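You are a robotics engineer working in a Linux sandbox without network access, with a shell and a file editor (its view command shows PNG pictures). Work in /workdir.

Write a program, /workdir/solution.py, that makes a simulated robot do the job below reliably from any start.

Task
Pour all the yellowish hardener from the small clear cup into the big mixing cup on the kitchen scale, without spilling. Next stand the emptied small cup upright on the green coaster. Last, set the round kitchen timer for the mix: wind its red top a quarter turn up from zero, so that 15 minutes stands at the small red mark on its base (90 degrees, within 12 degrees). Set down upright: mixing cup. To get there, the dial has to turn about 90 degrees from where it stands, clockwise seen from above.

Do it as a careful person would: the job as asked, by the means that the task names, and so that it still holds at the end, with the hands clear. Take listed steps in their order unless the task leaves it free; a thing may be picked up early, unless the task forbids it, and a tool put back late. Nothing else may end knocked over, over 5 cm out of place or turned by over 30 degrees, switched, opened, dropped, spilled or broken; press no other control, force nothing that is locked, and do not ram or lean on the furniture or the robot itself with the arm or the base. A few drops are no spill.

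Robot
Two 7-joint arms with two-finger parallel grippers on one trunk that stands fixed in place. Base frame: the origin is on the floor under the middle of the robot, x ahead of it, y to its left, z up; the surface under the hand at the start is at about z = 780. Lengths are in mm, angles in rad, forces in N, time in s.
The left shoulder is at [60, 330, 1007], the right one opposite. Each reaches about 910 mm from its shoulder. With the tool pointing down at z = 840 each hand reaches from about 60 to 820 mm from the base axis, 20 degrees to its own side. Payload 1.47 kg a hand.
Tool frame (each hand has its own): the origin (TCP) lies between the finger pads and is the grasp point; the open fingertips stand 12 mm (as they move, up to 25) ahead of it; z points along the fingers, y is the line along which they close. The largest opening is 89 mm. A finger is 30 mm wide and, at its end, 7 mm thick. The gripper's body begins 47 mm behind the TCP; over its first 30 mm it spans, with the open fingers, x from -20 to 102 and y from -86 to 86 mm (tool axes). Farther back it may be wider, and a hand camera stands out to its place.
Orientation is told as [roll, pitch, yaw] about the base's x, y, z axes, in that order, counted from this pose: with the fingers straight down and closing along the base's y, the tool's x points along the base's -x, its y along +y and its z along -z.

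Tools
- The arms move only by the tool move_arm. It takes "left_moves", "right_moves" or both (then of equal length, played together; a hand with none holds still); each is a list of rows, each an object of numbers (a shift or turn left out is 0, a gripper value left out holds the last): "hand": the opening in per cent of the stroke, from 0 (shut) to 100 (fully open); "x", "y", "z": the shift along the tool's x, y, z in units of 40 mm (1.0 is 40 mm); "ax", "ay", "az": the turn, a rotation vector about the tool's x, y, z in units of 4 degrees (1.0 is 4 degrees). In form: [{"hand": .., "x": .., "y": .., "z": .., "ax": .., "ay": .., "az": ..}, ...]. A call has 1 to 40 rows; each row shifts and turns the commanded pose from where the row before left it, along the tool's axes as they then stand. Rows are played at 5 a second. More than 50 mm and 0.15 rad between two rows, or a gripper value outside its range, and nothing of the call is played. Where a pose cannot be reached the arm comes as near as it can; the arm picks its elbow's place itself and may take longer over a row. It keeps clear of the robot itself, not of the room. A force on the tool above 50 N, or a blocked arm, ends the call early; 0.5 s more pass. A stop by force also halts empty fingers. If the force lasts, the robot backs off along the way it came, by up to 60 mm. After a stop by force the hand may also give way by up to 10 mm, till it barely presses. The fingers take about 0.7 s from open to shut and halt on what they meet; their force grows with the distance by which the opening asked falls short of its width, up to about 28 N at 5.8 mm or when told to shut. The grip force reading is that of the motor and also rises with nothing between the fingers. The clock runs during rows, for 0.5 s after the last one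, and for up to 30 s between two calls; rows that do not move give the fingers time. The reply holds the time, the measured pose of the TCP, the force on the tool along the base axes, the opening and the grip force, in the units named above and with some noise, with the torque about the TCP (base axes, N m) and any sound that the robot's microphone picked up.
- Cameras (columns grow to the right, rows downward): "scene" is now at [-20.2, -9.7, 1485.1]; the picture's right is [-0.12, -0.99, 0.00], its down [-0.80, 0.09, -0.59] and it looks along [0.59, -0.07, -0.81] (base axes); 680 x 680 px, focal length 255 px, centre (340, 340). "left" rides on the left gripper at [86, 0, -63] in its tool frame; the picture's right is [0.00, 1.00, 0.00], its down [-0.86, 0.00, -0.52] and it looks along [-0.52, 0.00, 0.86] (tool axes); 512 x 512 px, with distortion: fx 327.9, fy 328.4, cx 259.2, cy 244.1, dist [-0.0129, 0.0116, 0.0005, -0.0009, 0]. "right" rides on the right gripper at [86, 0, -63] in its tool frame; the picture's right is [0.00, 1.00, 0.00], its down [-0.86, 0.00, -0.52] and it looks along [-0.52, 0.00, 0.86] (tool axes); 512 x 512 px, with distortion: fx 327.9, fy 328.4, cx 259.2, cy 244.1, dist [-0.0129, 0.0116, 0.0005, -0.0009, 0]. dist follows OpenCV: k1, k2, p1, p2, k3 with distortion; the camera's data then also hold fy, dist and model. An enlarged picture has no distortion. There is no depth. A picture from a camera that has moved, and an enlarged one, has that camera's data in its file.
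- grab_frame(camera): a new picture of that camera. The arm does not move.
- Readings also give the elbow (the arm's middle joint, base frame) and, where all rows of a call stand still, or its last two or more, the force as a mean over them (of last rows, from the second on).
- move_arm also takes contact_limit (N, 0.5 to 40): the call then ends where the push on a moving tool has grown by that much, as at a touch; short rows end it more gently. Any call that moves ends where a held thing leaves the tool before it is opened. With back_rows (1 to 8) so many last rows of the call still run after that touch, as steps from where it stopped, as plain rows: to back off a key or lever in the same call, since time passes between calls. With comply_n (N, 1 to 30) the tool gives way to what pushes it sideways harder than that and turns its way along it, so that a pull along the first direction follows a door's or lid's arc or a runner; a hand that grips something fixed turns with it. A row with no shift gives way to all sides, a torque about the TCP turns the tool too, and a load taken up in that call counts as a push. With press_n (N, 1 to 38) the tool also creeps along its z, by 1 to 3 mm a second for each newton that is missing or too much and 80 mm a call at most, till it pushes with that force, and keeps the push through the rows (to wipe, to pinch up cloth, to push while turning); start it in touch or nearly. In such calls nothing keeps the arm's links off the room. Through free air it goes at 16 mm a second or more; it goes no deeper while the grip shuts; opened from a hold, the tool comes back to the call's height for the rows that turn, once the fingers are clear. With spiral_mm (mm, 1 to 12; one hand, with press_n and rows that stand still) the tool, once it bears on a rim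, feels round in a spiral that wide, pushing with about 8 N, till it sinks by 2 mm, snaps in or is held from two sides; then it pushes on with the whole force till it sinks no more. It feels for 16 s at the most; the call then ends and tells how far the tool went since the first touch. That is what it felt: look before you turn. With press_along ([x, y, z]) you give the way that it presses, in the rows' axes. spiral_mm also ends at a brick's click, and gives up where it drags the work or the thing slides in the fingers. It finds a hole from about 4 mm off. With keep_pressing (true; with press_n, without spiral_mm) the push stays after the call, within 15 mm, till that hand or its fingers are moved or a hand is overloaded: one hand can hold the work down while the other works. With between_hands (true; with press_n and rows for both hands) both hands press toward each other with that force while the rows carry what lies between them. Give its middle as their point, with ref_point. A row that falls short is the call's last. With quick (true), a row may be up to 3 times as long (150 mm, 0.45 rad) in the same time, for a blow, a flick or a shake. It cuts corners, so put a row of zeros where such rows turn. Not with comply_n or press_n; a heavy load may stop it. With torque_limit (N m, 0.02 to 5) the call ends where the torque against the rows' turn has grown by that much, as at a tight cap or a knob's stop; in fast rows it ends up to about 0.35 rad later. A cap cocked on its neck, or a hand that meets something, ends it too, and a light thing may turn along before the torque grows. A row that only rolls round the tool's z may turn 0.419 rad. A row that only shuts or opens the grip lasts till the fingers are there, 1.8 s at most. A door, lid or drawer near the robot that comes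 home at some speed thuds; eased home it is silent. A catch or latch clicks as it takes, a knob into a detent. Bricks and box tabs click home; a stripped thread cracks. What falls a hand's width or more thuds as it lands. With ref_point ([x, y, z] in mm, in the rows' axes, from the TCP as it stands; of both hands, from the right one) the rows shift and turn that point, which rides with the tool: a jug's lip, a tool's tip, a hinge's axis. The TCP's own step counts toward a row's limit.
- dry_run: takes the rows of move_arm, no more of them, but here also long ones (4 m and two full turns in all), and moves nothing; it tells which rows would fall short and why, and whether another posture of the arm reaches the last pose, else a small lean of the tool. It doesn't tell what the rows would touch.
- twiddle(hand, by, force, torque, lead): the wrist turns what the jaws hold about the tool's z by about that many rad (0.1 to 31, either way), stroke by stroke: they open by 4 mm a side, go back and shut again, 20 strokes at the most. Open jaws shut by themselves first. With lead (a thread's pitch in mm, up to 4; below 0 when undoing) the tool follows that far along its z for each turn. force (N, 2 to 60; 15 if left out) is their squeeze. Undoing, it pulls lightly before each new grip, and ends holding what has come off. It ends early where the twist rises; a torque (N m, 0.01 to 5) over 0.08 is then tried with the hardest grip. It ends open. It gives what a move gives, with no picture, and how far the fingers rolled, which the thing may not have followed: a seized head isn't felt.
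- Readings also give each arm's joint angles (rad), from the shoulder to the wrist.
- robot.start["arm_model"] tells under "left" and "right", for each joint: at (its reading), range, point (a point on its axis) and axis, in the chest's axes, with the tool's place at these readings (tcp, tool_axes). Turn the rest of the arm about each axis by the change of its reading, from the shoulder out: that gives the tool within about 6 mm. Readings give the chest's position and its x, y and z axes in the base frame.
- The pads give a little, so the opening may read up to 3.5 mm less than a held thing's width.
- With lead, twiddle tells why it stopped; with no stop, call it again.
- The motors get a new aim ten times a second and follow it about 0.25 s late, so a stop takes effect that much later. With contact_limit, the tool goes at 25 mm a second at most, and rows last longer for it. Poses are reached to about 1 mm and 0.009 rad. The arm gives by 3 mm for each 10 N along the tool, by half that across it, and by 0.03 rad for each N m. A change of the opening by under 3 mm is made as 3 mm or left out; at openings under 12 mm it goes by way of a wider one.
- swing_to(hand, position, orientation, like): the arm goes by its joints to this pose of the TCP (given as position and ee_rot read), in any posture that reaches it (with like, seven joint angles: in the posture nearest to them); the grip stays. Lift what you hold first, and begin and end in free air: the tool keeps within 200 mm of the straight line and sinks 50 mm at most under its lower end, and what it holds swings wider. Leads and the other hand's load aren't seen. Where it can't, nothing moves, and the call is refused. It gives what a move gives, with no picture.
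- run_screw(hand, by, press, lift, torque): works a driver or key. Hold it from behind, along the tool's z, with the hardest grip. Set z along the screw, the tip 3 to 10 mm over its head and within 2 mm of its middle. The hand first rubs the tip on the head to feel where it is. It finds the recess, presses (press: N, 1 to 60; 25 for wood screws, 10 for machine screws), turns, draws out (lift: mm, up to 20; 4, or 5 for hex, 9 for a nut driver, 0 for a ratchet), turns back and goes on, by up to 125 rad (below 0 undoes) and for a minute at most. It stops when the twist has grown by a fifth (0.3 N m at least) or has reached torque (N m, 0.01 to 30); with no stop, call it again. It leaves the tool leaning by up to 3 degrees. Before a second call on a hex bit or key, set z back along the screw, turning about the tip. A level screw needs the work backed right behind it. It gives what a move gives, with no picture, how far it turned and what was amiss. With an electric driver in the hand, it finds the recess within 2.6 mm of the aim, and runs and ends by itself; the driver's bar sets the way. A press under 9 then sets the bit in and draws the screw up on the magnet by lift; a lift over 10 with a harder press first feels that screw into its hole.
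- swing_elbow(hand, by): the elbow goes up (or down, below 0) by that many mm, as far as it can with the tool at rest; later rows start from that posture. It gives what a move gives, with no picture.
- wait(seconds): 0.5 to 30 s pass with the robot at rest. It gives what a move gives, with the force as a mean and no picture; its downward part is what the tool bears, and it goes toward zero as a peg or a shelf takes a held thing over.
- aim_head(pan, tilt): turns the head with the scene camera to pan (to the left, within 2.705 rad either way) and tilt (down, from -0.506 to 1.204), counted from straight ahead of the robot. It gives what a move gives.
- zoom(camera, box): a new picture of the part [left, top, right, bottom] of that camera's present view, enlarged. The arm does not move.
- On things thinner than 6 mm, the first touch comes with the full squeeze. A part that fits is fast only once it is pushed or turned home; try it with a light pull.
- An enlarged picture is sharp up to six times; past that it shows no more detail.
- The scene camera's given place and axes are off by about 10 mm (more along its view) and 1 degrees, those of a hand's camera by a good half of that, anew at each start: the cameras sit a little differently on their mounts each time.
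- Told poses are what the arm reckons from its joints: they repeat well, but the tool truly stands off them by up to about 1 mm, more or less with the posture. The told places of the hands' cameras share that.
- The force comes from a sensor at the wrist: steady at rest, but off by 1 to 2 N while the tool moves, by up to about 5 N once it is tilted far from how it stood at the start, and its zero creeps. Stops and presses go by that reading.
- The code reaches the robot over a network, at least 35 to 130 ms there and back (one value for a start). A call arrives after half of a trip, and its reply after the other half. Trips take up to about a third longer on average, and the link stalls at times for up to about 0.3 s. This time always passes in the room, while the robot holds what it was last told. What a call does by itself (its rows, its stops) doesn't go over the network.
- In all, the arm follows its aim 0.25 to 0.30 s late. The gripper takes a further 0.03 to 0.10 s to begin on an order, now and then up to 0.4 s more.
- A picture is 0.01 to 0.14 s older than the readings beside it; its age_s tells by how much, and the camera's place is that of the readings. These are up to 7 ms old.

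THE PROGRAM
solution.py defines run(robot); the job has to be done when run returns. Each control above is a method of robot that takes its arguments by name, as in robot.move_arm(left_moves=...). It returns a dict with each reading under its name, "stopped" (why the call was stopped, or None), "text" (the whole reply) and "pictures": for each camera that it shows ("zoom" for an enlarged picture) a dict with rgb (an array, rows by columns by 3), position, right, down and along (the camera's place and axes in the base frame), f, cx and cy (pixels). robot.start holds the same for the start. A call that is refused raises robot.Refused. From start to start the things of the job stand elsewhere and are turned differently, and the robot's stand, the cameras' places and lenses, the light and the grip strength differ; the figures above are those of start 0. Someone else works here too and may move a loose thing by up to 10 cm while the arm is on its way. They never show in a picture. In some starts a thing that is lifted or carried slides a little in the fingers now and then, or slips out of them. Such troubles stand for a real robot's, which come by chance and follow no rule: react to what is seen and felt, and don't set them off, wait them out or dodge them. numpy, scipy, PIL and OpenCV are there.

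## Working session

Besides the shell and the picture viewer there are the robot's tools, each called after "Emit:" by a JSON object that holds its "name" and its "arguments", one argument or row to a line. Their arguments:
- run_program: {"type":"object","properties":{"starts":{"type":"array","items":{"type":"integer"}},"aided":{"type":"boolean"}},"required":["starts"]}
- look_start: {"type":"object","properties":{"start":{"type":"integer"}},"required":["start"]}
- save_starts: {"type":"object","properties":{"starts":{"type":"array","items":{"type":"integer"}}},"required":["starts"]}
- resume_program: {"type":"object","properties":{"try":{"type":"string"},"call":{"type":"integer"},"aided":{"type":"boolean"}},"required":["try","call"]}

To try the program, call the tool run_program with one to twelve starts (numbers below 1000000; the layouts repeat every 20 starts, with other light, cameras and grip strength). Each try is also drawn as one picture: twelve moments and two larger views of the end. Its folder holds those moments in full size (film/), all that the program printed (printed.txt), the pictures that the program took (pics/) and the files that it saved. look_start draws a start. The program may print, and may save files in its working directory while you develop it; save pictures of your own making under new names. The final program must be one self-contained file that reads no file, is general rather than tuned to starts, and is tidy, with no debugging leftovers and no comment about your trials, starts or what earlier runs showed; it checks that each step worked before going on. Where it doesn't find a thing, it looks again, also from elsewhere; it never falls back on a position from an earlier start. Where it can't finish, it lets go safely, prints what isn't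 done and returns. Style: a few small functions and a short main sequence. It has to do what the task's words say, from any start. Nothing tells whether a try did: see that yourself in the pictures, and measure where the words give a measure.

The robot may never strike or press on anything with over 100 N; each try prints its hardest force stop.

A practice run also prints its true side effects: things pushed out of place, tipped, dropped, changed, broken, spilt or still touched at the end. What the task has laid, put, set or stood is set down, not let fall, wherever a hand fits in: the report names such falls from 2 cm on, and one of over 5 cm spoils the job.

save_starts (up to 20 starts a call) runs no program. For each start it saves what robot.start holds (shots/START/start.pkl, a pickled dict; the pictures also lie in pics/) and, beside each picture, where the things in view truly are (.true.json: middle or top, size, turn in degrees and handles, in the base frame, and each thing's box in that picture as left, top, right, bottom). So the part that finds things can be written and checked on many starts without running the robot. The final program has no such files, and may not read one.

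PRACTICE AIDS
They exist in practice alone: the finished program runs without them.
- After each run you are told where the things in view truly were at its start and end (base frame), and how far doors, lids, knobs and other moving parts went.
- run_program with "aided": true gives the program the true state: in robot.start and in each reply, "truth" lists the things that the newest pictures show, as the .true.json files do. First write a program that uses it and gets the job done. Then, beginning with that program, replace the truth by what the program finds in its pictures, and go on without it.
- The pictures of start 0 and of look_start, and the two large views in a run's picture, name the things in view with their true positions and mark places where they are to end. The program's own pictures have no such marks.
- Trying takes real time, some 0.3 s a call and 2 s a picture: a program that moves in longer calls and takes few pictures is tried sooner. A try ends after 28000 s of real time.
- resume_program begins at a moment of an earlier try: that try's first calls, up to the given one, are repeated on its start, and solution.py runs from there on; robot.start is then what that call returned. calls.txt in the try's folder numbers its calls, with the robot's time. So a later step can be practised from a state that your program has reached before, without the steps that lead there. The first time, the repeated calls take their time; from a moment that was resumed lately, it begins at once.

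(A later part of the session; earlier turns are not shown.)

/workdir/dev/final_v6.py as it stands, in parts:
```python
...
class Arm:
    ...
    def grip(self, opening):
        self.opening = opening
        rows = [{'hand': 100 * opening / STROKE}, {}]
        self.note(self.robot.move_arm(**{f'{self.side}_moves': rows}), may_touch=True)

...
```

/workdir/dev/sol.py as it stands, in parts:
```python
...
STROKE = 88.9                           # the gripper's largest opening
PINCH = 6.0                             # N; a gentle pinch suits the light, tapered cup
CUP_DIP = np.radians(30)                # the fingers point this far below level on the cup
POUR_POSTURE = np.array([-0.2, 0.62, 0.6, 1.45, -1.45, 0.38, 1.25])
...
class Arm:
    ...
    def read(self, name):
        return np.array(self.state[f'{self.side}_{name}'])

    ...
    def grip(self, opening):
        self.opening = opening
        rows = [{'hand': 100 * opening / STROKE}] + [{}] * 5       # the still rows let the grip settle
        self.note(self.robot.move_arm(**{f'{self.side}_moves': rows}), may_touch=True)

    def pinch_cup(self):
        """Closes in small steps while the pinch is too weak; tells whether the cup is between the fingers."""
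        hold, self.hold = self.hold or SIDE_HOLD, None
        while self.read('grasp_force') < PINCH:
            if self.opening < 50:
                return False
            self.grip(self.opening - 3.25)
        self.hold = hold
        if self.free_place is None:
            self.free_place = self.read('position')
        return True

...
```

```bash
cd /workdir && python - <<'EOF'
s=open('dev/sol.py').read()
for a,b in [("rows = [{'hand': 100 * opening / STROKE}] + [{}] * 5       # the still rows let the grip settle","rows = [{'hand': 100 * opening / STROKE}, {}]"),
 ("        while self.read('grasp_force') < PINCH:\n","        while self.read('grasp_force') < PINCH or self.read('width') < self.opening + SQUEEZE:\n"),
 ("CUP_DIP = np.radians(30) ","SQUEEZE = 2.3                           # by this much the cup then holds the fingers apart\nCUP_DIP = np.radians(30) ")]:
    assert s.count(a)==1,a
    s=s.replace(a,b)
open('dev/sol.py','w').write(s)
EOF
diff dev/final_v6.py dev/sol.py; awk 'length>120' dev/sol.py; python -m pyflakes dev/sol.py 2>&1 | head; cat dev/sol.py dev/wrap.py > solution.py
```

```text
27a28
> SQUEEZE = 2.3                           # by this much the cup then holds the fingers apart
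324c325
<         while self.read('grasp_force') < PINCH:
---
>         while self.read('grasp_force') < PINCH or self.read('width') < self.opening + SQUEEZE:
327c328
<             self.grip(min(self.opening - 3.3, 76))
---
>             self.grip(self.opening - 3.25)
441a443,450
> def see_standing(pic, guess, reach):
>     """The small cup's rim within reach of the guess, or None; the cup may lean, as on the coaster's edge."""
>     near = spot(pic, SMALL_CUP, guess, reach + 10)[0]
>     axes = max([LEVEL, *turn(0.23 * circle(16))], key=lambda axes: spot(pic, SMALL_CUP, near, 15, axes)[1])
>     rim = see(pic, SMALL_CUP, near, 15, depth=10, axes=axes)
>     return rim if rim is not None and apart(rim, guess) < reach else None
> 
> 
447,448c456,457
<         seen = see(arm.picture(), SMALL_CUP, rim, 20, depth=5)
<         if seen is None or apart(seen, rim) > 5:
---
>         rim = see_standing(arm.picture(), rim, 5)
>         if rim is None:
450,452c459,460
<         arm.line([SIDE_HOLD.tool(seen + level @ offset, level)], step=step)
<     seen = see(arm.picture(), SMALL_CUP, rim, 20, depth=5)
<     return seen is not None and apart(seen, rim) < 5
---
>         arm.line([SIDE_HOLD.tool(rim + level @ offset, level)], step=step)
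>     return see_standing(arm.picture(), rim - 5 * level[:, 0], 10) is not None
672,675c680,685
<     for rest, height in (('upright', SMALL_CUP.height), ('upside down', 5)):
<         rim = see(pic, SMALL_CUP, np.r_[guess[:2], TABLE + height], 90, depth=10)
<         if rim is not None:
<             return rest, rim, None
---
>     rim = see_standing(pic, np.r_[guess[:2], TABLE + SMALL_CUP.height], 110)
>     if rim is not None:
>         return 'upright', rim, None
>     rim = see(pic, SMALL_CUP, np.r_[guess[:2], TABLE + 5], 90, depth=10)
>     if rim is not None:
>         return 'upside down', rim, None
702,707c712,723
< def grip_from_above(arm, point, heading):
<     """Grips and lifts the cup, with the fingers leaning so that they sit on a lying cup as on a standing one."""
<     _, axes, like = from_above(arm, point, heading, CUP_DIP + np.pi / 2 - TAPER)
<     arm.swing(point - 110 * axes[:, 2], axes, like)
<     if arm.line([(point, axes)], step=5, contact_limit=4) or not arm.pinch_cup():
<         arm.grip(STROKE)
---
> def grip_from_above(arm, points, heading):
>     """Grips and lifts the cup at the first of the points where nothing is in the fingers' way.
> 
>     The fingers lean so that they sit on a lying cup as on a standing one."""
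>     for point in points:
>         _, axes, like = from_above(arm, point, heading, CUP_DIP + np.pi / 2 - TAPER)
>         arm.rise(140)
>         arm.swing(point - 110 * axes[:, 2], axes, like)
>         if not arm.line([(point, axes)], step=5, contact_limit=4):
>             if not arm.pinch_cup():
>                 arm.grip(STROKE)
>             break
732c748
<         grip_from_above(arm, point + facing(heading) @ [12, 0, 10], heading)
---
>         grip_from_above(arm, [point + facing(heading) @ [along, 0, 10] for along in (12, -36, 36)], heading)
734c750
<         grip_from_above(arm, point + (CUP_DEPTH - 25) * UP, arm.polar(point)[1])
---
>         grip_from_above(arm, [point + (CUP_DEPTH - 25) * UP], arm.polar(point)[1])
python3.13: No module named pyflakes
```

Emit:
{"name": "run_program", "arguments": {
  "starts": [3,13,74,4,8,14,17,19],
  "aided": true
}}

```text
start 3: the program ran to its end; ended at 185 s after 158 calls; force stops 0; side effects: none; picture: runs/042_start3/film.png
truly, at the start (base frame, mm): small mixing cup middle [452.0, 260.0, 825.0], turned -3.0 degrees; mixing cup middle [849.0, 135.0, 882.0], turned 75.0 degrees; resin coaster middle [302.0, 238.0, 784.0], turned 98.0 degrees; dial middle [342.0, -302.0, 828.0], turned to 0.0 degrees (shut 0.0, open 355.0)
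truly, at the end (base frame, mm): small mixing cup middle [301.0, 239.0, 834.0], turned -35.0 degrees; mixing cup middle [849.0, 135.0, 882.0], turned 75.0 degrees; resin coaster middle [302.0, 238.0, 784.0], turned 98.0 degrees; dial middle [343.0, -302.0, 828.0], turned to 90.4 degrees (shut 0.0, open 355.0); kitchen timer middle [343.0, -302.0, 797.0], turned 66.0 degrees; glove box middle [647.0, -156.0, 812.0], turned -98.0 degrees
truly, parts that move: dial turns from 0 (shut) to 355 (open) degrees: 0 at the start, 0 to 92.1 on the way, 90.4 at the end; power key slides from 0 (shut) to 2 (open) mm: -0 at the start, -0 to -0 on the way, -0 at the end; tare key slides from 0 (shut) to 2 (open) mm: -0 at the start, -0 to -0 on the way, -0 at the end
slides 0

start 13: the program ran to its end; ended at 189 s after 157 calls; force stops 0; side effects: none; picture: runs/042_start13/film.png
truly, at the start (base frame, mm): small mixing cup middle [374.0, 223.0, 825.0], turned 131.0 degrees; mixing cup middle [849.0, 135.0, 882.0], turned 75.0 degrees; resin coaster middle [355.0, -55.0, 784.0], turned 51.0 degrees; dial middle [360.0, -253.0, 828.0], turned to 0.0 degrees (shut 0.0, open 355.0)
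truly, at the end (base frame, mm): small mixing cup middle [354.0, -54.0, 834.0], turned 112.0 degrees; mixing cup middle [849.0, 135.0, 882.0], turned 75.0 degrees; resin coaster middle [355.0, -55.0, 784.0], turned 51.0 degrees; dial middle [362.0, -252.0, 828.0], turned to 89.3 degrees (shut 0.0, open 355.0); kitchen timer middle [362.0, -252.0, 797.0], turned -91.0 degrees; glove box middle [647.0, -156.0, 812.0], turned -97.0 degrees
truly, parts that move: dial turns from 0 (shut) to 355 (open) degrees: 0 at the start, 0 to 91.2 on the way, 89.3 at the end; power key slides from 0 (shut) to 2 (open) mm: -0 at the start, -0 to -0 on the way, -0 at the end; tare key slides from 0 (shut) to 2 (open) mm: -0 at the start, -0 to -0 on the way, -0 at the end
slides 1

start 74: the program ran to its end; ended at 192 s after 156 calls; force stops 0; side effects: none; picture: runs/042_start74/film.png
truly, at the start (base frame, mm): small mixing cup middle [294.0, 164.0, 825.0], turned -73.0 degrees; mixing cup middle [799.0, 135.0, 882.0], turned 75.0 degrees; resin coaster middle [439.0, -33.0, 784.0], turned -125.0 degrees; dial middle [304.0, -99.0, 828.0], turned to 0.0 degrees (shut 0.0, open 355.0); kitchen timer middle [304.0, -99.0, 797.0], turned -95.0 degrees
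truly, at the end (base frame, mm): small mixing cup middle [439.0, -31.0, 834.0], turned -55.0 degrees; mixing cup middle [799.0, 135.0, 882.0], turned 75.0 degrees; resin coaster middle [439.0, -33.0, 784.0], turned -125.0 degrees; dial middle [305.0, -98.0, 828.0], turned to 90.0 degrees (shut 0.0, open 355.0); kitchen timer middle [305.0, -98.0, 797.0], turned -95.0 degrees; glove box middle [597.0, -156.0, 812.0], turned -98.0 degrees
truly, parts that move: dial turns from 0 (shut) to 355 (open) degrees: 0 at the start, 0 to 92 on the way, 90 at the end; power key slides from 0 (shut) to 2 (open) mm: -0 at the start, -0 to -0 on the way, -0 at the end; tare key slides from 0 (shut) to 2 (open) mm: -0 at the start, -0 to -0 on the way, -0 at the end
slides 0

start 4: the program ran to its end; ended at 190 s after 157 calls; force stops 0; side effects: none; picture: runs/042_start4/film.png
truly, at the start (base frame, mm): small mixing cup middle [463.0, 24.0, 825.0], turned -43.0 degrees; mixing cup middle [849.0, 85.0, 882.0], turned 75.0 degrees; resin coaster middle [314.0, -20.0, 784.0], turned -149.0 degrees; dial middle [374.0, -427.0, 828.0], turned to 0.0 degrees (shut 0.0, open 355.0)
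truly, at the end (base frame, mm): small mixing cup middle [314.0, -20.0, 834.0], turned -74.0 degrees; mixing cup middle [849.0, 85.0, 882.0], turned 75.0 degrees; resin coaster middle [314.0, -20.0, 784.0], turned -149.0 degrees; dial middle [375.0, -427.0, 828.0], turned to 90.1 degrees (shut 0.0, open 355.0); kitchen timer middle [375.0, -427.0, 797.0], turned -142.0 degrees; glove box middle [647.0, -206.0, 812.0], turned -98.0 degrees; latex glove middle [619.0, -722.0, 846.0]; glove box middle [623.0, -731.0, 813.0], turned -84.0 degrees
truly, parts that move: dial turns from 0 (shut) to 355 (open) degrees: 0 at the start, 0 to 92.2 on the way, 90.1 at the end; power key slides from 0 (shut) to 2 (open) mm: -0 at the start, -0 to -0 on the way, -0 at the end; tare key slides from 0 (shut) to 2 (open) mm: -0 at the start, -0 to -0 on the way, -0 at the end
slides 0

start 8: the program ran to its end; ended at 190 s after 158 calls; force stops 0; side effects: none; picture: runs/042_start8/film.png
truly, at the start (base frame, mm): small mixing cup middle [394.0, 91.0, 825.0], turned 2.0 degrees; mixing cup middle [849.0, 135.0, 882.0], turned 75.0 degrees; resin coaster middle [288.0, -52.0, 784.0], turned 90.0 degrees; dial middle [438.0, -171.0, 828.0], turned to 0.0 degrees (shut 0.0, open 355.0); kitchen timer middle [438.0, -171.0, 797.0], turned -45.0 degrees
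truly, at the end (base frame, mm): small mixing cup middle [289.0, -52.0, 834.0], turned -28.0 degrees; mixing cup middle [849.0, 135.0, 882.0], turned 75.0 degrees; resin coaster middle [288.0, -52.0, 784.0], turned 90.0 degrees; dial middle [439.0, -170.0, 828.0], turned to 89.1 degrees (shut 0.0, open 355.0); kitchen timer middle [439.0, -170.0, 797.0], turned -46.0 degrees; glove box middle [647.0, -156.0, 812.0], turned -98.0 degrees
truly, parts that move: dial turns from 0 (shut) to 355 (open) degrees: 0 at the start, 0 to 91.2 on the way, 89.1 at the end; power key slides from 0 (shut) to 2 (open) mm: -0 at the start, -0 to -0 on the way, -0 at the end; tare key slides from 0 (shut) to 2 (open) mm: -0 at the start, -0 to -0 on the way, -0 at the end
slides 2

start 14: the program ran to its end; ended at 190 s after 156 calls; force stops 0; side effects: none; picture: runs/042_start14/film.png
truly, at the start (base frame, mm): small mixing cup middle [294.0, 164.0, 825.0], turned -72.0 degrees; mixing cup middle [799.0, 135.0, 882.0], turned 75.0 degrees; resin coaster middle [439.0, -33.0, 784.0], turned -124.0 degrees; dial middle [304.0, -99.0, 828.0], turned to 0.0 degrees (shut 0.0, open 355.0)
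truly, at the end (base frame, mm): small mixing cup middle [439.0, -32.0, 834.0], turned -55.0 degrees; mixing cup middle [799.0, 135.0, 882.0], turned 75.0 degrees; resin coaster middle [439.0, -33.0, 784.0], turned -124.0 degrees; dial middle [304.0, -98.0, 828.0], turned to 90.0 degrees (shut 0.0, open 355.0); kitchen timer middle [304.0, -98.0, 797.0], turned -95.0 degrees; glove box middle [597.0, -156.0, 812.0], turned -97.0 degrees
truly, parts that move: dial turns from 0 (shut) to 355 (open) degrees: 0 at the start, 0 to 92.1 on the way, 90 at the end; power key slides from 0 (shut) to 2 (open) mm: -0 at the start, -0 to -0 on the way, -0 at the end; tare key slides from 0 (shut) to 2 (open) mm: -0 at the start, -0 to -0 on the way, -0 at the end
slides 3

start 17: the program ran to its end; ended at 247 s after 207 calls; force stops 0; side effects: none; picture: runs/042_start17/film.png
truly, at the start (base frame, mm): small mixing cup middle [236.0, 82.0, 825.0], turned -101.0 degrees; mixing cup middle [799.0, 85.0, 882.0], turned 75.0 degrees; resin coaster middle [261.0, -56.0, 784.0], turned -173.0 degrees; dial middle [263.0, -331.0, 828.0], turned to 0.0 degrees (shut 0.0, open 355.0)
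truly, at the end (base frame, mm): small mixing cup middle [262.0, -56.0, 834.0], turned 144.0 degrees; mixing cup middle [799.0, 85.0, 882.0], turned 75.0 degrees; resin coaster middle [261.0, -56.0, 784.0], turned -173.0 degrees; dial middle [263.0, -331.0, 828.0], turned to 90.7 degrees (shut 0.0, open 355.0); kitchen timer middle [263.0, -331.0, 797.0], turned 161.0 degrees; glove box middle [597.0, -206.0, 812.0], turned -98.0 degrees
truly, parts that move: dial turns from 0 (shut) to 355 (open) degrees: 0 at the start, 0 to 92.5 on the way, 90.7 at the end; power key slides from 0 (shut) to 2 (open) mm: -0 at the start, -0 to -0 on the way, -0 at the end; tare key slides from 0 (shut) to 2 (open) mm: -0 at the start, -0 to -0 on the way, -0 at the end
 87 105.2 STOP stopped (left hand): the held thing left the tool; t
Once more: the cup slipped out of the fingers.
111 128.7 SEE small cup 15 None score 0.26 err None 0.1s
111 128.7 FALLEN [456.0, 141.0, 820.0] lying [461.0, 149.0, 815.3] 66 0.99 true [459.0, 149.0, 815.0] 85
113 132.7 SEE small cup 15 None score 0.24 err None 0.1s
slides 1

start 19: the program ran to its end; ended at 192 s after 155 calls; force stops 0; side effects: none; picture: runs/042_start19/film.png
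truly, at the start (base frame, mm): small mixing cup middle [339.0, 175.0, 825.0], turned -151.0 degrees; mixing cup middle [799.0, 85.0, 882.0], turned 75.0 degrees; resin coaster middle [378.0, -126.0, 784.0], turned -140.0 degrees; dial middle [361.0, -398.0, 828.0], turned to 0.0 degrees (shut 0.0, open 355.0)
truly, at the end (base frame, mm): small mixing cup middle [378.0, -126.0, 834.0], turned -151.0 degrees; mixing cup middle [799.0, 85.0, 882.0], turned 75.0 degrees; resin coaster middle [378.0, -126.0, 784.0], turned -140.0 degrees; dial middle [362.0, -398.0, 828.0], turned to 90.2 degrees (shut 0.0, open 355.0); kitchen timer middle [362.0, -398.0, 797.0], turned -13.0 degrees; glove box middle [597.0, -206.0, 812.0], turned -98.0 degrees; latex glove middle [559.0, -694.0, 853.0]; latex glove middle [569.0, -722.0, 846.0]; glove box middle [573.0, -731.0, 813.0], turned -84.0 degrees
truly, parts that move: dial turns from 0 (shut) to 355 (open) degrees: 0 at the start, 0 to 92.3 on the way, 90.2 at the end; power key slides from 0 (shut) to 2 (open) mm: -0 at the start, -0 to -0 on the way, -0 at the end; tare key slides from 0 (shut) to 2 (open) mm: -0 at the start, -0 to -0 on the way, -0 at the end
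slides 0
```

```bash
cd /workdir && for s in 3 13 74 4 8 14 17 19; do echo "== $s: $(grep -E '^ (5[0-7]) .*move_arm' runs/042_start$s/log.txt | sed -E 's/^ *([0-9]+) +([0-9.]+) .* w ([0-9.]+) g ([0-9.]+).*/\3\/\4/' | tr '\n' ' ') $(grep -E '^ 4[0-9] .*SEE small cup 15' runs/042_start$s/log.txt | sed -E 's/.*score ([0-9.]+) err (\[.*\]).*/\1 \2/' | tail -2 | tr '\n' ' ')"; done; cp dev/sol.py dev/final_v7.py; cp dev/sol.py solution.py; python -c "import solution"
```

```text
== 3: 76.0/0.0 74.0/6.3 72.8/12.6 72.8/12.0 72.8/12.0  0.99 [0.6, -1.7, -1.4] 1.00 [0.6, -2.0, -1.1] 
== 13: 78.8/0.0 76.0/0.0 76.3/0.5 72.5/9.7 72.5/9.1 72.5/9.3  0.96 [-1.4, -0.0, -1.3] 1.00 [-2.0, -0.1, -1.1] 
== 74: 76.0/0.2 73.2/5.0 72.0/9.7 72.0/9.9 72.0/10.1  1.00 [-1.4, -0.1, -1.8] 1.00 [-1.5, -0.0, -1.1] 
== 4: 78.7/0.0 76.2/0.1 74.2/5.4 73.3/10.6 73.3/10.2 73.3/10.0  0.99 [-0.2, -0.1, -1.6] 1.00 [-0.2, 0.0, -1.3] 
== 8: 78.8/0.2 76.0/0.1 74.9/3.6 73.6/9.1 73.3/9.2 73.3/8.6  1.00 [1.3, -0.1, -2.1] 1.00 [0.9, -0.4, -2.0] 
== 14: 75.9/0.7 73.6/4.7 71.9/11.6 71.9/11.7 71.9/11.9  1.00 [-0.4, -2.0, -0.6] 0.93 [-0.8, 3.5, -1.3] 
== 17: 76.0/0.0 74.1/5.0 72.8/11.8 72.8/12.2 72.8/10.8  1.00 [1.0, 0.2, -2.7] 0.97 [-0.8, 5.2, -3.0] 
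== 19: 74.8/3.9 73.2/9.7 73.2/9.7 73.2/9.8  0.96 [-0.9, -0.3, -0.7] 1.00 [-1.1, -0.4, -0.8] 
```

Emit:
{"name": "run_program", "arguments": {
  "starts": [51200,51221,51242,51263,51284,51305,51326,51347,51368,51389]
}}

```text
start 51200: the program ran to its end; ended at 189 s after 156 calls; force stops 0; side effects: none; picture: runs/043_start51200/film.png
truly, at the start (base frame, mm): small mixing cup middle [294.0, 117.0, 825.0], turned -168.0 degrees; mixing cup middle [799.0, 135.0, 882.0], turned 75.0 degrees; resin coaster middle [267.0, -35.0, 784.0], turned 167.0 degrees; dial middle [261.0, -160.0, 828.0], turned to 0.0 degrees (shut 0.0, open 355.0); kitchen timer middle [261.0, -160.0, 797.0], turned 57.0 degrees
truly, at the end (base frame, mm): small mixing cup middle [268.0, -35.0, 834.0], turned -164.0 degrees; mixing cup middle [799.0, 135.0, 882.0], turned 75.0 degrees; resin coaster middle [267.0, -35.0, 784.0], turned 167.0 degrees; dial middle [261.0, -159.0, 828.0], turned to 88.4 degrees (shut 0.0, open 355.0); kitchen timer middle [261.0, -159.0, 797.0], turned 55.0 degrees; glove box middle [597.0, -156.0, 812.0], turned -98.0 degrees
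truly, parts that move: dial turns from 0 (shut) to 355 (open) degrees: 0 at the start, 0 to 90.9 on the way, 88.4 at the end; power key slides from 0 (shut) to 2 (open) mm: -0 at the start, -0 to -0 on the way, -0 at the end; tare key slides from 0 (shut) to 2 (open) mm: -0 at the start, -0 to -0 on the way, -0 at the end

start 51221: the program ran to its end; ended at 202 s after 157 calls; force stops 0; side effects: none; picture: runs/043_start51221/film.png
truly, at the start (base frame, mm): small mixing cup middle [387.0, 174.0, 825.0], turned 49.0 degrees; mixing cup middle [799.0, 85.0, 882.0], turned 75.0 degrees; resin coaster middle [425.0, -77.0, 784.0], turned -141.0 degrees; dial middle [236.0, -281.0, 828.0], turned to 0.0 degrees (shut 0.0, open 355.0)
truly, at the end (base frame, mm): small mixing cup middle [425.0, -77.0, 834.0], turned 46.0 degrees; mixing cup middle [799.0, 85.0, 882.0], turned 75.0 degrees; resin coaster middle [425.0, -77.0, 784.0], turned -141.0 degrees; dial middle [236.0, -281.0, 828.0], turned to 89.8 degrees (shut 0.0, open 355.0); kitchen timer middle [236.0, -281.0, 797.0], turned 82.0 degrees; glove box middle [597.0, -206.0, 812.0], turned -98.0 degrees
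truly, parts that move: dial turns from 0 (shut) to 355 (open) degrees: 0 at the start, 0 to 91.8 on the way, 89.8 at the end; power key slides from 0 (shut) to 2 (open) mm: -0 at the start, -0 to -0 on the way, -0 at the end; tare key slides from 0 (shut) to 2 (open) mm: -0 at the start, -0 to -0 on the way, -0 at the end

start 51242: the program ran to its end; ended at 187 s after 159 calls; force stops 0; side effects: none; picture: runs/043_start51242/film.png
truly, at the start (base frame, mm): small mixing cup middle [224.0, 263.0, 825.0], turned -83.0 degrees; mixing cup middle [799.0, 135.0, 882.0], turned 75.0 degrees; resin coaster middle [331.0, 113.0, 784.0], turned 107.0 degrees; dial middle [427.0, -5.0, 828.0], turned to 0.0 degrees (shut 0.0, open 355.0); kitchen timer middle [427.0, -5.0, 797.0], turned 96.0 degrees
truly, at the end (base frame, mm): small mixing cup middle [332.0, 114.0, 834.0], turned -82.0 degrees; mixing cup middle [799.0, 135.0, 882.0], turned 75.0 degrees; resin coaster middle [331.0, 113.0, 784.0], turned 107.0 degrees; dial middle [428.0, -4.0, 828.0], turned to 90.2 degrees (shut 0.0, open 355.0); kitchen timer middle [428.0, -4.0, 797.0], turned 96.0 degrees; glove box middle [597.0, -156.0, 812.0], turned -97.0 degrees; power key middle [719.0, 154.0, 801.0], slid to -0.0 (shut 0.0, open 2.0); kitchen scale middle [792.0, 129.0, 792.0], turned -78.0 degrees
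truly, parts that move: dial turns from 0 (shut) to 355 (open) degrees: 0 at the start, 0 to 92 on the way, 90.2 at the end; power key slides from 0 (shut) to 2 (open) mm: -0 at the start, -0 to -0 on the way, -0 at the end; tare key slides from 0 (shut) to 2 (open) mm: -0 at the start, -0 to -0 on the way, -0 at the end

start 51263: the program ran to its end; ended at 184 s after 159 calls; force stops 0; side effects: none; picture: runs/043_start51263/film.png
truly, at the start (base frame, mm): small mixing cup middle [452.0, 260.0, 825.0], turned -3.0 degrees; mixing cup middle [849.0, 135.0, 882.0], turned 75.0 degrees; resin coaster middle [302.0, 238.0, 784.0], turned 98.0 degrees; dial middle [342.0, -302.0, 828.0], turned to 0.0 degrees (shut 0.0, open 355.0)
truly, at the end (base frame, mm): small mixing cup middle [302.0, 239.0, 834.0], turned -29.0 degrees; mixing cup middle [849.0, 135.0, 882.0], turned 75.0 degrees; resin coaster middle [302.0, 238.0, 784.0], turned 98.0 degrees; dial middle [342.0, -302.0, 828.0], turned to 90.3 degrees (shut 0.0, open 355.0); kitchen timer middle [342.0, -302.0, 797.0], turned 66.0 degrees; glove box middle [647.0, -156.0, 812.0], turned -97.0 degrees
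truly, parts that move: dial turns from 0 (shut) to 355 (open) degrees: 0 at the start, 0 to 92.2 on the way, 90.3 at the end; power key slides from 0 (shut) to 2 (open) mm: -0 at the start, -0 to -0 on the way, -0 at the end; tare key slides from 0 (shut) to 2 (open) mm: -0 at the start, -0 to -0 on the way, -0 at the end

start 51284: the program ran to its end; ended at 199 s after 157 calls; force stops 0; side effects: none; picture: runs/043_start51284/film.png
truly, at the start (base frame, mm): small mixing cup middle [463.0, 24.0, 825.0], turned -43.0 degrees; mixing cup middle [849.0, 85.0, 882.0], turned 75.0 degrees; resin coaster middle [314.0, -20.0, 784.0], turned -149.0 degrees; dial middle [374.0, -427.0, 828.0], turned to 0.0 degrees (shut 0.0, open 355.0)
truly, at the end (base frame, mm): small mixing cup middle [315.0, -20.0, 834.0], turned -69.0 degrees; mixing cup middle [849.0, 85.0, 882.0], turned 75.0 degrees; resin coaster middle [314.0, -20.0, 784.0], turned -149.0 degrees; dial middle [376.0, -428.0, 828.0], turned to 88.3 degrees (shut 0.0, open 355.0); kitchen timer middle [376.0, -428.0, 797.0], turned -143.0 degrees; glove box middle [647.0, -206.0, 812.0], turned -97.0 degrees; latex glove middle [619.0, -722.0, 846.0]; glove box middle [623.0, -731.0, 813.0], turned -84.0 degrees
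truly, parts that move: dial turns from 0 (shut) to 355 (open) degrees: 0 at the start, 0 to 90.5 on the way, 88.3 at the end; power key slides from 0 (shut) to 2 (open) mm: -0 at the start, -0 to -0 on the way, -0 at the end; tare key slides from 0 (shut) to 2 (open) mm: -0 at the start, -0 to -0 on the way, -0 at the end

start 51305: the program ran to its end; ended at 203 s after 160 calls; force stops 0; side effects: none; picture: runs/043_start51305/film.png
truly, at the start (base frame, mm): small mixing cup middle [423.0, 158.0, 825.0], turned -161.0 degrees; mixing cup middle [799.0, 85.0, 882.0], turned 75.0 degrees; resin coaster middle [234.0, 184.0, 784.0], turned 180.0 degrees; dial middle [283.0, -405.0, 828.0], turned to 0.0 degrees (shut 0.0, open 355.0)
truly, at the end (base frame, mm): small mixing cup middle [235.0, 184.0, 834.0], turned 165.0 degrees; mixing cup middle [799.0, 85.0, 882.0], turned 75.0 degrees; resin coaster middle [234.0, 184.0, 784.0], turned 180.0 degrees; dial middle [283.0, -406.0, 828.0], turned to 89.5 degrees (shut 0.0, open 355.0); kitchen timer middle [283.0, -406.0, 797.0], turned 50.0 degrees; glove box middle [597.0, -206.0, 812.0], turned -98.0 degrees; latex glove middle [559.0, -694.0, 853.0]; latex glove middle [569.0, -722.0, 846.0]
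truly, parts that move: dial turns from 0 (shut) to 355 (open) degrees: 0 at the start, 0 to 91.8 on the way, 89.5 at the end; power key slides from 0 (shut) to 2 (open) mm: -0 at the start, -0 to -0 on the way, -0 at the end; tare key slides from 0 (shut) to 2 (open) mm: -0 at the start, -0 to -0 on the way, -0 at the end

start 51326: the program ran to its end; ended at 200 s after 172 calls; force stops 0; side effects: none; picture: runs/043_start51326/film.png
truly, at the start (base frame, mm): small mixing cup middle [267.0, 199.0, 825.0], turned -33.0 degrees; mixing cup middle [799.0, 185.0, 882.0], turned 75.0 degrees; resin coaster middle [312.0, 54.0, 784.0], turned 168.0 degrees; dial middle [340.0, -153.0, 828.0], turned to 0.0 degrees (shut 0.0, open 355.0); kitchen timer middle [340.0, -153.0, 797.0], turned -154.0 degrees
truly, at the end (base frame, mm): small mixing cup middle [311.0, 53.0, 834.0], turned -25.0 degrees; mixing cup middle [799.0, 185.0, 882.0], turned 75.0 degrees; resin coaster middle [312.0, 54.0, 784.0], turned 168.0 degrees; dial middle [341.0, -153.0, 828.0], turned to 90.2 degrees (shut 0.0, open 355.0); kitchen timer middle [341.0, -153.0, 797.0], turned -154.0 degrees; glove box middle [597.0, -106.0, 812.0], turned -98.0 degrees
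truly, parts that move: dial turns from 0 (shut) to 355 (open) degrees: 0 at the start, 0 to 92.1 on the way, 90.2 at the end; power key slides from 0 (shut) to 2 (open) mm: -0 at the start, -0 to -0 on the way, -0 at the end; tare key slides from 0 (shut) to 2 (open) mm: -0 at the start, -0 to -0 on the way, -0 at the end
Once more: stopped in row 5 (left hand): the held thing left the tool; the commanded pose is now the measured one.

start 51347: the program ran to its end; ended at 192 s after 156 calls; force stops 0; side effects: none; picture: runs/043_start51347/film.png
truly, at the start (base frame, mm): small mixing cup middle [223.0, 207.0, 825.0], turned -1.0 degrees; mixing cup middle [799.0, 135.0, 882.0], turned 75.0 degrees; resin coaster middle [255.0, -90.0, 784.0], turned -40.0 degrees; dial middle [393.0, -126.0, 828.0], turned to 0.0 degrees (shut 0.0, open 355.0)
truly, at the end (base frame, mm): small mixing cup middle [255.0, -89.0, 834.0], turned -3.0 degrees; mixing cup middle [799.0, 135.0, 882.0], turned 75.0 degrees; resin coaster middle [255.0, -90.0, 784.0], turned -40.0 degrees; dial middle [394.0, -125.0, 828.0], turned to 87.3 degrees (shut 0.0, open 355.0); kitchen timer middle [394.0, -125.0, 797.0], turned -19.0 degrees; glove box middle [597.0, -156.0, 812.0], turned -98.0 degrees
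truly, parts that move: dial turns from 0 (shut) to 355 (open) degrees: 0 at the start, 0 to 89.4 on the way, 87.3 at the end; power key slides from 0 (shut) to 2 (open) mm: -0 at the start, -0 to -0 on the way, -0 at the end; tare key slides from 0 (shut) to 2 (open) mm: -0 at the start, -0 to -0 on the way, -0 at the end

start 51368: the program ran to its end; ended at 190 s after 157 calls; force stops 0; side effects: none; picture: runs/043_start51368/film.png
truly, at the start (base frame, mm): small mixing cup middle [394.0, 91.0, 825.0], turned 2.0 degrees; mixing cup middle [849.0, 135.0, 882.0], turned 75.0 degrees; resin coaster middle [288.0, -52.0, 784.0], turned 90.0 degrees; dial middle [438.0, -171.0, 828.0], turned to 0.0 degrees (shut 0.0, open 355.0)
truly, at the end (base frame, mm): small mixing cup middle [288.0, -52.0, 834.0], turned -25.0 degrees; mixing cup middle [849.0, 135.0, 882.0], turned 75.0 degrees; resin coaster middle [288.0, -52.0, 784.0], turned 90.0 degrees; dial middle [440.0, -171.0, 828.0], turned to 88.3 degrees (shut 0.0, open 355.0); kitchen timer middle [440.0, -171.0, 797.0], turned -47.0 degrees; glove box middle [647.0, -156.0, 812.0], turned -98.0 degrees
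truly, parts that move: dial turns from 0 (shut) to 355 (open) degrees: 0 at the start, 0 to 90.4 on the way, 88.3 at the end; power key slides from 0 (shut) to 2 (open) mm: -0 at the start, -0 to -0 on the way, -0 at the end; tare key slides from 0 (shut) to 2 (open) mm: -0 at the start, -0 to -0 on the way, -0 at the end

start 51389: the program ran to its end; ended at 188 s after 158 calls; force stops 0; side effects: none; picture: runs/043_start51389/film.png
truly, at the start (base frame, mm): small mixing cup middle [313.0, 132.0, 825.0], turned -83.0 degrees; mixing cup middle [849.0, 85.0, 882.0], turned 75.0 degrees; resin coaster middle [311.0, -31.0, 784.0], turned -14.0 degrees; dial middle [487.0, -282.0, 828.0], turned to 0.0 degrees (shut 0.0, open 355.0)
truly, at the end (base frame, mm): small mixing cup middle [312.0, -31.0, 834.0], turned -81.0 degrees; mixing cup middle [849.0, 85.0, 882.0], turned 75.0 degrees; resin coaster middle [311.0, -31.0, 784.0], turned -14.0 degrees; dial middle [488.0, -282.0, 828.0], turned to 88.8 degrees (shut 0.0, open 355.0); kitchen timer middle [488.0, -282.0, 797.0], turned 16.0 degrees; glove box middle [647.0, -206.0, 812.0], turned -97.0 degrees; latex glove middle [609.0, -694.0, 853.0]
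truly, parts that move: dial turns from 0 (shut) to 355 (open) degrees: 0 at the start, 0 to 91 on the way, 88.8 at the end; power key slides from 0 (shut) to 2 (open) mm: -0 at the start, -0 to -0 on the way, -0 at the end; tare key slides from 0 (shut) to 2 (open) mm: -0 at the start, -0 to -0 on the way, -0 at the end
```

Emit:
{"name": "run_program", "arguments": {
  "starts": [51410,51431,51452,51473,51494,51515,51536,51557,51578,51599]
}}

```text
start 51410: the program ran to its end; ended at 190 s after 160 calls; force stops 0; side effects: none; picture: runs/044_start51410/film.png
truly, at the start (base frame, mm): small mixing cup middle [435.0, 175.0, 825.0], turned 173.0 degrees; mixing cup middle [799.0, 85.0, 882.0], turned 75.0 degrees; resin coaster middle [291.0, 84.0, 784.0], turned 64.0 degrees; dial middle [400.0, -258.0, 828.0], turned to 0.0 degrees (shut 0.0, open 355.0)
truly, at the end (base frame, mm): small mixing cup middle [291.0, 82.0, 834.0], turned 150.0 degrees; mixing cup middle [799.0, 85.0, 882.0], turned 75.0 degrees; resin coaster middle [291.0, 83.0, 784.0], turned 64.0 degrees; dial middle [401.0, -258.0, 828.0], turned to 89.8 degrees (shut 0.0, open 355.0); kitchen timer middle [401.0, -258.0, 797.0], turned -66.0 degrees; glove box middle [597.0, -206.0, 812.0], turned -98.0 degrees
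truly, parts that move: dial turns from 0 (shut) to 355 (open) degrees: 0 at the start, 0 to 92 on the way, 89.8 at the end; power key slides from 0 (shut) to 2 (open) mm: -0 at the start, -0 to -0 on the way, -0 at the end; tare key slides from 0 (shut) to 2 (open) mm: -0 at the start, -0 to -0 on the way, -0 at the end

start 51431: the program ran to its end; ended at 185 s after 158 calls; force stops 0; side effects: none; picture: runs/044_start51431/film.png
truly, at the start (base frame, mm): small mixing cup middle [277.0, 240.0, 825.0], turned -134.0 degrees; mixing cup middle [799.0, 135.0, 882.0], turned 75.0 degrees; resin coaster middle [331.0, 9.0, 784.0], turned -143.0 degrees; dial middle [304.0, -245.0, 828.0], turned to 0.0 degrees (shut 0.0, open 355.0); kitchen timer middle [304.0, -245.0, 797.0], turned -123.0 degrees
truly, at the end (base frame, mm): small mixing cup middle [332.0, 9.0, 834.0], turned -140.0 degrees; mixing cup middle [799.0, 135.0, 882.0], turned 75.0 degrees; resin coaster middle [331.0, 9.0, 784.0], turned -143.0 degrees; dial middle [305.0, -245.0, 828.0], turned to 88.6 degrees (shut 0.0, open 355.0); kitchen timer middle [305.0, -245.0, 797.0], turned -125.0 degrees; glove box middle [597.0, -156.0, 812.0], turned -98.0 degrees
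truly, parts that move: dial turns from 0 (shut) to 355 (open) degrees: 0 at the start, 0 to 90.5 on the way, 88.6 at the end; power key slides from 0 (shut) to 2 (open) mm: -0 at the start, -0 to -0 on the way, -0 at the end; tare key slides from 0 (shut) to 2 (open) mm: -0 at the start, -0 to -0 on the way, -0 at the end

start 51452: the program ran to its end; ended at 187 s after 157 calls; force stops 0; side effects: none; picture: runs/044_start51452/film.png
truly, at the start (base frame, mm): small mixing cup middle [497.0, 18.0, 825.0], turned 122.0 degrees; mixing cup middle [849.0, 135.0, 882.0], turned 75.0 degrees; resin coaster middle [348.0, 23.0, 784.0], turned -144.0 degrees; dial middle [332.0, -226.0, 828.0], turned to 0.0 degrees (shut 0.0, open 355.0)
truly, at the end (base frame, mm): small mixing cup middle [348.0, 24.0, 834.0], turned 100.0 degrees; mixing cup middle [849.0, 135.0, 882.0], turned 75.0 degrees; resin coaster middle [348.0, 23.0, 784.0], turned -144.0 degrees; dial middle [333.0, -226.0, 828.0], turned to 90.4 degrees (shut 0.0, open 355.0); kitchen timer middle [333.0, -226.0, 797.0], turned -50.0 degrees; glove box middle [647.0, -156.0, 812.0], turned -97.0 degrees
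truly, parts that move: dial turns from 0 (shut) to 355 (open) degrees: 0 at the start, 0 to 92.1 on the way, 90.4 at the end; power key slides from 0 (shut) to 2 (open) mm: -0 at the start, -0 to -0 on the way, -0 at the end; tare key slides from 0 (shut) to 2 (open) mm: -0 at the start, -0 to -0 on the way, -0 at the end

start 51473: the program ran to its end; ended at 181 s after 157 calls; force stops 0; side effects: none; picture: runs/044_start51473/film.png
truly, at the start (base frame, mm): small mixing cup middle [374.0, 223.0, 825.0], turned 131.0 degrees; mixing cup middle [849.0, 135.0, 882.0], turned 75.0 degrees; resin coaster middle [355.0, -55.0, 784.0], turned 51.0 degrees; dial middle [360.0, -253.0, 828.0], turned to 0.0 degrees (shut 0.0, open 355.0); kitchen timer middle [360.0, -253.0, 797.0], turned -90.0 degrees
truly, at the end (base frame, mm): small mixing cup middle [355.0, -53.0, 834.0], turned 112.0 degrees; mixing cup middle [849.0, 135.0, 882.0], turned 75.0 degrees; resin coaster middle [355.0, -55.0, 784.0], turned 51.0 degrees; dial middle [361.0, -253.0, 828.0], turned to 89.2 degrees (shut 0.0, open 355.0); kitchen timer middle [361.0, -253.0, 797.0], turned -91.0 degrees; glove box middle [647.0, -156.0, 812.0], turned -97.0 degrees
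truly, parts that move: dial turns from 0 (shut) to 355 (open) degrees: 0 at the start, 0 to 91.1 on the way, 89.2 at the end; power key slides from 0 (shut) to 2 (open) mm: -0 at the start, -0 to -0 on the way, -0 at the end; tare key slides from 0 (shut) to 2 (open) mm: -0 at the start, -0 to -0 on the way, -0 at the end

start 51494: the program ran to its end; ended at 190 s after 160 calls; force stops 0; side effects: none; picture: runs/044_start51494/film.png
truly, at the start (base frame, mm): small mixing cup middle [294.0, 164.0, 825.0], turned -73.0 degrees; mixing cup middle [799.0, 135.0, 882.0], turned 75.0 degrees; resin coaster middle [439.0, -33.0, 784.0], turned -125.0 degrees; dial middle [304.0, -99.0, 828.0], turned to 0.0 degrees (shut 0.0, open 355.0)
truly, at the end (base frame, mm): small mixing cup middle [440.0, -36.0, 834.0], turned -57.0 degrees; mixing cup middle [799.0, 135.0, 882.0], turned 75.0 degrees; resin coaster middle [439.0, -33.0, 784.0], turned -124.0 degrees; dial middle [305.0, -98.0, 828.0], turned to 90.2 degrees (shut 0.0, open 355.0); kitchen timer middle [305.0, -98.0, 797.0], turned -95.0 degrees; glove box middle [597.0, -156.0, 812.0], turned -98.0 degrees
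truly, parts that move: dial turns from 0 (shut) to 355 (open) degrees: 0 at the start, 0 to 92.2 on the way, 90.2 at the end; power key slides from 0 (shut) to 2 (open) mm: -0 at the start, -0 to -0 on the way, -0 at the end; tare key slides from 0 (shut) to 2 (open) mm: -0 at the start, -0 to -0 on the way, -0 at the end

start 51515: the program ran to its end; ended at 186 s after 157 calls; force stops 0; side effects: none; picture: runs/044_start51515/film.png
truly, at the start (base frame, mm): small mixing cup middle [284.0, 247.0, 825.0], turned -116.0 degrees; mixing cup middle [799.0, 135.0, 882.0], turned 75.0 degrees; resin coaster middle [397.0, 25.0, 784.0], turned -55.0 degrees; dial middle [311.0, -99.0, 828.0], turned to 0.0 degrees (shut 0.0, open 355.0); kitchen timer middle [311.0, -99.0, 797.0], turned 0.0 degrees
truly, at the end (base frame, mm): small mixing cup middle [398.0, 24.0, 834.0], turned -113.0 degrees; mixing cup middle [799.0, 135.0, 882.0], turned 75.0 degrees; resin coaster middle [397.0, 25.0, 784.0], turned -55.0 degrees; dial middle [311.0, -99.0, 828.0], turned to 90.1 degrees (shut 0.0, open 355.0); kitchen timer middle [311.0, -99.0, 797.0], turned 0.0 degrees; glove box middle [597.0, -156.0, 812.0], turned -98.0 degrees
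truly, parts that move: dial turns from 0 (shut) to 355 (open) degrees: 0 at the start, 0 to 92.1 on the way, 90.1 at the end; power key slides from 0 (shut) to 2 (open) mm: -0 at the start, -0 to -0 on the way, -0 at the end; tare key slides from 0 (shut) to 2 (open) mm: -0 at the start, -0 to -0 on the way, -0 at the end

start 51536: the program ran to its end; ended at 192 s after 156 calls; force stops 0; side effects: none; picture: runs/044_start51536/film.png
truly, at the start (base frame, mm): small mixing cup middle [359.0, 275.0, 825.0], turned -66.0 degrees; mixing cup middle [799.0, 185.0, 882.0], turned 75.0 degrees; resin coaster middle [367.0, 13.0, 784.0], turned -166.0 degrees; dial middle [322.0, -120.0, 828.0], turned to 0.0 degrees (shut 0.0, open 355.0)
truly, at the end (base frame, mm): small mixing cup middle [368.0, 14.0, 834.0], turned -92.0 degrees; mixing cup middle [799.0, 185.0, 882.0], turned 75.0 degrees; resin coaster middle [367.0, 13.0, 784.0], turned -166.0 degrees; dial middle [323.0, -119.0, 828.0], turned to 89.6 degrees (shut 0.0, open 355.0); kitchen timer middle [323.0, -119.0, 797.0], turned 6.0 degrees; glove box middle [597.0, -106.0, 812.0], turned -98.0 degrees
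truly, parts that move: dial turns from 0 (shut) to 355 (open) degrees: 0 at the start, 0 to 91.4 on the way, 89.6 at the end; power key slides from 0 (shut) to 2 (open) mm: -0 at the start, -0 to -0 on the way, -0 at the end; tare key slides from 0 (shut) to 2 (open) mm: -0 at the start, -0 to -0 on the way, -0 at the end

start 51557: the program ran to its end; ended at 185 s after 157 calls; force stops 0; side effects: none; picture: runs/044_start51557/film.png
truly, at the start (base frame, mm): small mixing cup middle [236.0, 82.0, 825.0], turned -101.0 degrees; mixing cup middle [799.0, 85.0, 882.0], turned 75.0 degrees; resin coaster middle [261.0, -56.0, 784.0], turned -173.0 degrees; dial middle [263.0, -331.0, 828.0], turned to 0.0 degrees (shut 0.0, open 355.0)
truly, at the end (base frame, mm): small mixing cup middle [261.0, -55.0, 834.0], turned -94.0 degrees; mixing cup middle [799.0, 85.0, 882.0], turned 75.0 degrees; resin coaster middle [261.0, -56.0, 784.0], turned -173.0 degrees; dial middle [263.0, -330.0, 828.0], turned to 90.3 degrees (shut 0.0, open 355.0); kitchen timer middle [263.0, -330.0, 797.0], turned 160.0 degrees; glove box middle [597.0, -206.0, 812.0], turned -98.0 degrees
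truly, parts that move: dial turns from 0 (shut) to 355 (open) degrees: 0 at the start, 0 to 92 on the way, 90.3 at the end; power key slides from 0 (shut) to 2 (open) mm: -0 at the start, -0 to -0 on the way, -0 at the end; tare key slides from 0 (shut) to 2 (open) mm: -0 at the start, -0 to -0 on the way, -0 at the end

start 51578: the program ran to its end; ended at 192 s after 159 calls; force stops 0; side effects: none; picture: runs/044_start51578/film.png
truly, at the start (base frame, mm): small mixing cup middle [375.0, 300.0, 825.0], turned -63.0 degrees; mixing cup middle [799.0, 185.0, 882.0], turned 75.0 degrees; resin coaster middle [283.0, 144.0, 784.0], turned -130.0 degrees; dial middle [419.0, -177.0, 828.0], turned to 0.0 degrees (shut 0.0, open 355.0); kitchen timer middle [419.0, -177.0, 797.0], turned 174.0 degrees
truly, at the end (base frame, mm): small mixing cup middle [283.0, 144.0, 834.0], turned -100.0 degrees; mixing cup middle [799.0, 185.0, 882.0], turned 75.0 degrees; resin coaster middle [283.0, 144.0, 784.0], turned -130.0 degrees; dial middle [420.0, -176.0, 828.0], turned to 90.1 degrees (shut 0.0, open 355.0); kitchen timer middle [420.0, -176.0, 797.0], turned 174.0 degrees; glove box middle [597.0, -106.0, 812.0], turned -98.0 degrees
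truly, parts that move: dial turns from 0 (shut) to 355 (open) degrees: 0 at the start, 0 to 92.2 on the way, 90.1 at the end; power key slides from 0 (shut) to 2 (open) mm: -0 at the start, -0 to -0 on the way, -0 at the end; tare key slides from 0 (shut) to 2 (open) mm: -0 at the start, -0 to -0 on the way, -0 at the end

start 51599: the program ran to its end; ended at 183 s after 157 calls; force stops 0; side effects: none; picture: runs/044_start51599/film.png
truly, at the start (base frame, mm): small mixing cup middle [339.0, 175.0, 825.0], turned -151.0 degrees; mixing cup middle [799.0, 85.0, 882.0], turned 75.0 degrees; resin coaster middle [378.0, -126.0, 784.0], turned -140.0 degrees; dial middle [361.0, -398.0, 828.0], turned to 0.0 degrees (shut 0.0, open 355.0)
truly, at the end (base frame, mm): small mixing cup middle [379.0, -127.0, 834.0], turned -143.0 degrees; mixing cup middle [799.0, 85.0, 882.0], turned 75.0 degrees; resin coaster middle [378.0, -126.0, 784.0], turned -140.0 degrees; dial middle [362.0, -398.0, 828.0], turned to 90.0 degrees (shut 0.0, open 355.0); kitchen timer middle [362.0, -398.0, 797.0], turned -13.0 degrees; glove box middle [597.0, -206.0, 812.0], turned -98.0 degrees; latex glove middle [559.0, -694.0, 853.0]; latex glove middle [569.0, -722.0, 846.0]; glove box middle [573.0, -731.0, 813.0], turned -84.0 degrees
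truly, parts that move: dial turns from 0 (shut) to 355 (open) degrees: 0 at the start, 0 to 92 on the way, 90 at the end; power key slides from 0 (shut) to 2 (open) mm: -0 at the start, -0 to -0 on the way, -0 at the end; tare key slides from 0 (shut) to 2 (open) mm: -0 at the start, -0 to -0 on the way, -0 at the end
```

```bash
cd /workdir && cat dev/proof.py
```

```text
import sys, glob, json, re, numpy as np
from PIL import Image, ImageDraw
ds=sorted(glob.glob('runs/%s_*'%sys.argv[1]))[int(sys.argv[2]):int(sys.argv[3])]
S=210; im=Image.new('RGB',(S*len(ds),S*4))
for k,d in enumerate(ds):
    L=sorted(glob.glob(d+'/pics/*_left.png')); J=[json.load(open(f[:-4]+'.json')) for f in L]
    tilt=[i for i,j in enumerate(J) if abs(j['right'][2])>0.55]
    Z=sorted(glob.glob(d+'/pics/*_zoom.png'))[-5:]
    def mark(f):
        a=np.asarray(Image.open(f).convert('RGB').resize((128,128))).astype(float)+10
        r=(a[...,0]/a[...,1]>2.6); import scipy.ndimage as n
        lab,c=n.label(r); sz=np.bincount(lab.ravel())[1:]
        if c<2: return -1e9
        o=np.argsort(-sz)[1]+1; return -abs(np.where(lab==o)[1].mean()-64)
    for r,f in enumerate([L[tilt[0]],L[tilt[-1]],L[-1],max(Z,key=mark)]):
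        im.paste(Image.open(f).convert('RGB').resize((S,S)),(k*S,r*S))
    ImageDraw.Draw(im).text((k*S+3,3),d[9:],fill='yellow')
im.save('dev/proof.png')
```

```bash
cd /workdir && python - <<'EOF'
import subprocess
from PIL import Image
for run in ('043','044'):
    subprocess.run(['python','dev/proof.py',run,'0','10'],check=True)
    Image.open('dev/proof.png').save(f'dev/proof_{run}.png')
EOF
cmp solution.py dev/final_v7.py && echo same; grep -nE "open\(|pickle|truth|start [0-9]|trial|debug" solution.py; cat runs/04[34]_*/printed.txt; sed -n 60,100p runs/043_start51326/calls.txt | tr '\n' ';'
```

```text
same
Once more: stopped in row 5 (left hand): the held thing left the tool; the commanded pose is now the measured one.
60 56.2 s swing_to;61 57.4 s swing_to;62 58.5 s swing_to;63 58.6 s grab_frame;64 59.5 s grab_frame;65 61.1 s swing_to;66 62.2 s swing_to;67 63.3 s swing_to;68 64.5 s swing_to;69 64.5 s grab_frame;70 65.5 s grab_frame;71 69.3 s move_arm;72 69.4 s grab_frame;73 77.7 s move_arm;74 77.8 s grab_frame;75 82.0 s move_arm;76 82.1 s grab_frame;77 91.5 s wait;78 91.6 s grab_frame;79 92.5 s grab_frame;80 99.9 s move_arm;81 100.0 s grab_frame;82 101.9 s aim_head;83 102.0 s grab_frame;84 102.1 s zoom;85 103.5 s swing_to;86 104.8 s swing_to;87 106.0 s swing_to;88 107.1 s swing_to;89 108.2 s swing_to;90 109.2 s swing_to;91 109.3 s grab_frame;92 110.1 s grab_frame;93 111.0 s grab_frame;94 112.7 s move_arm;95 113.7 s move_arm;96 115.0 s move_arm;97 115.1 s grab_frame;98 116.8 s aim_head;99 116.9 s grab_frame;100 117.0 s zoom;
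```

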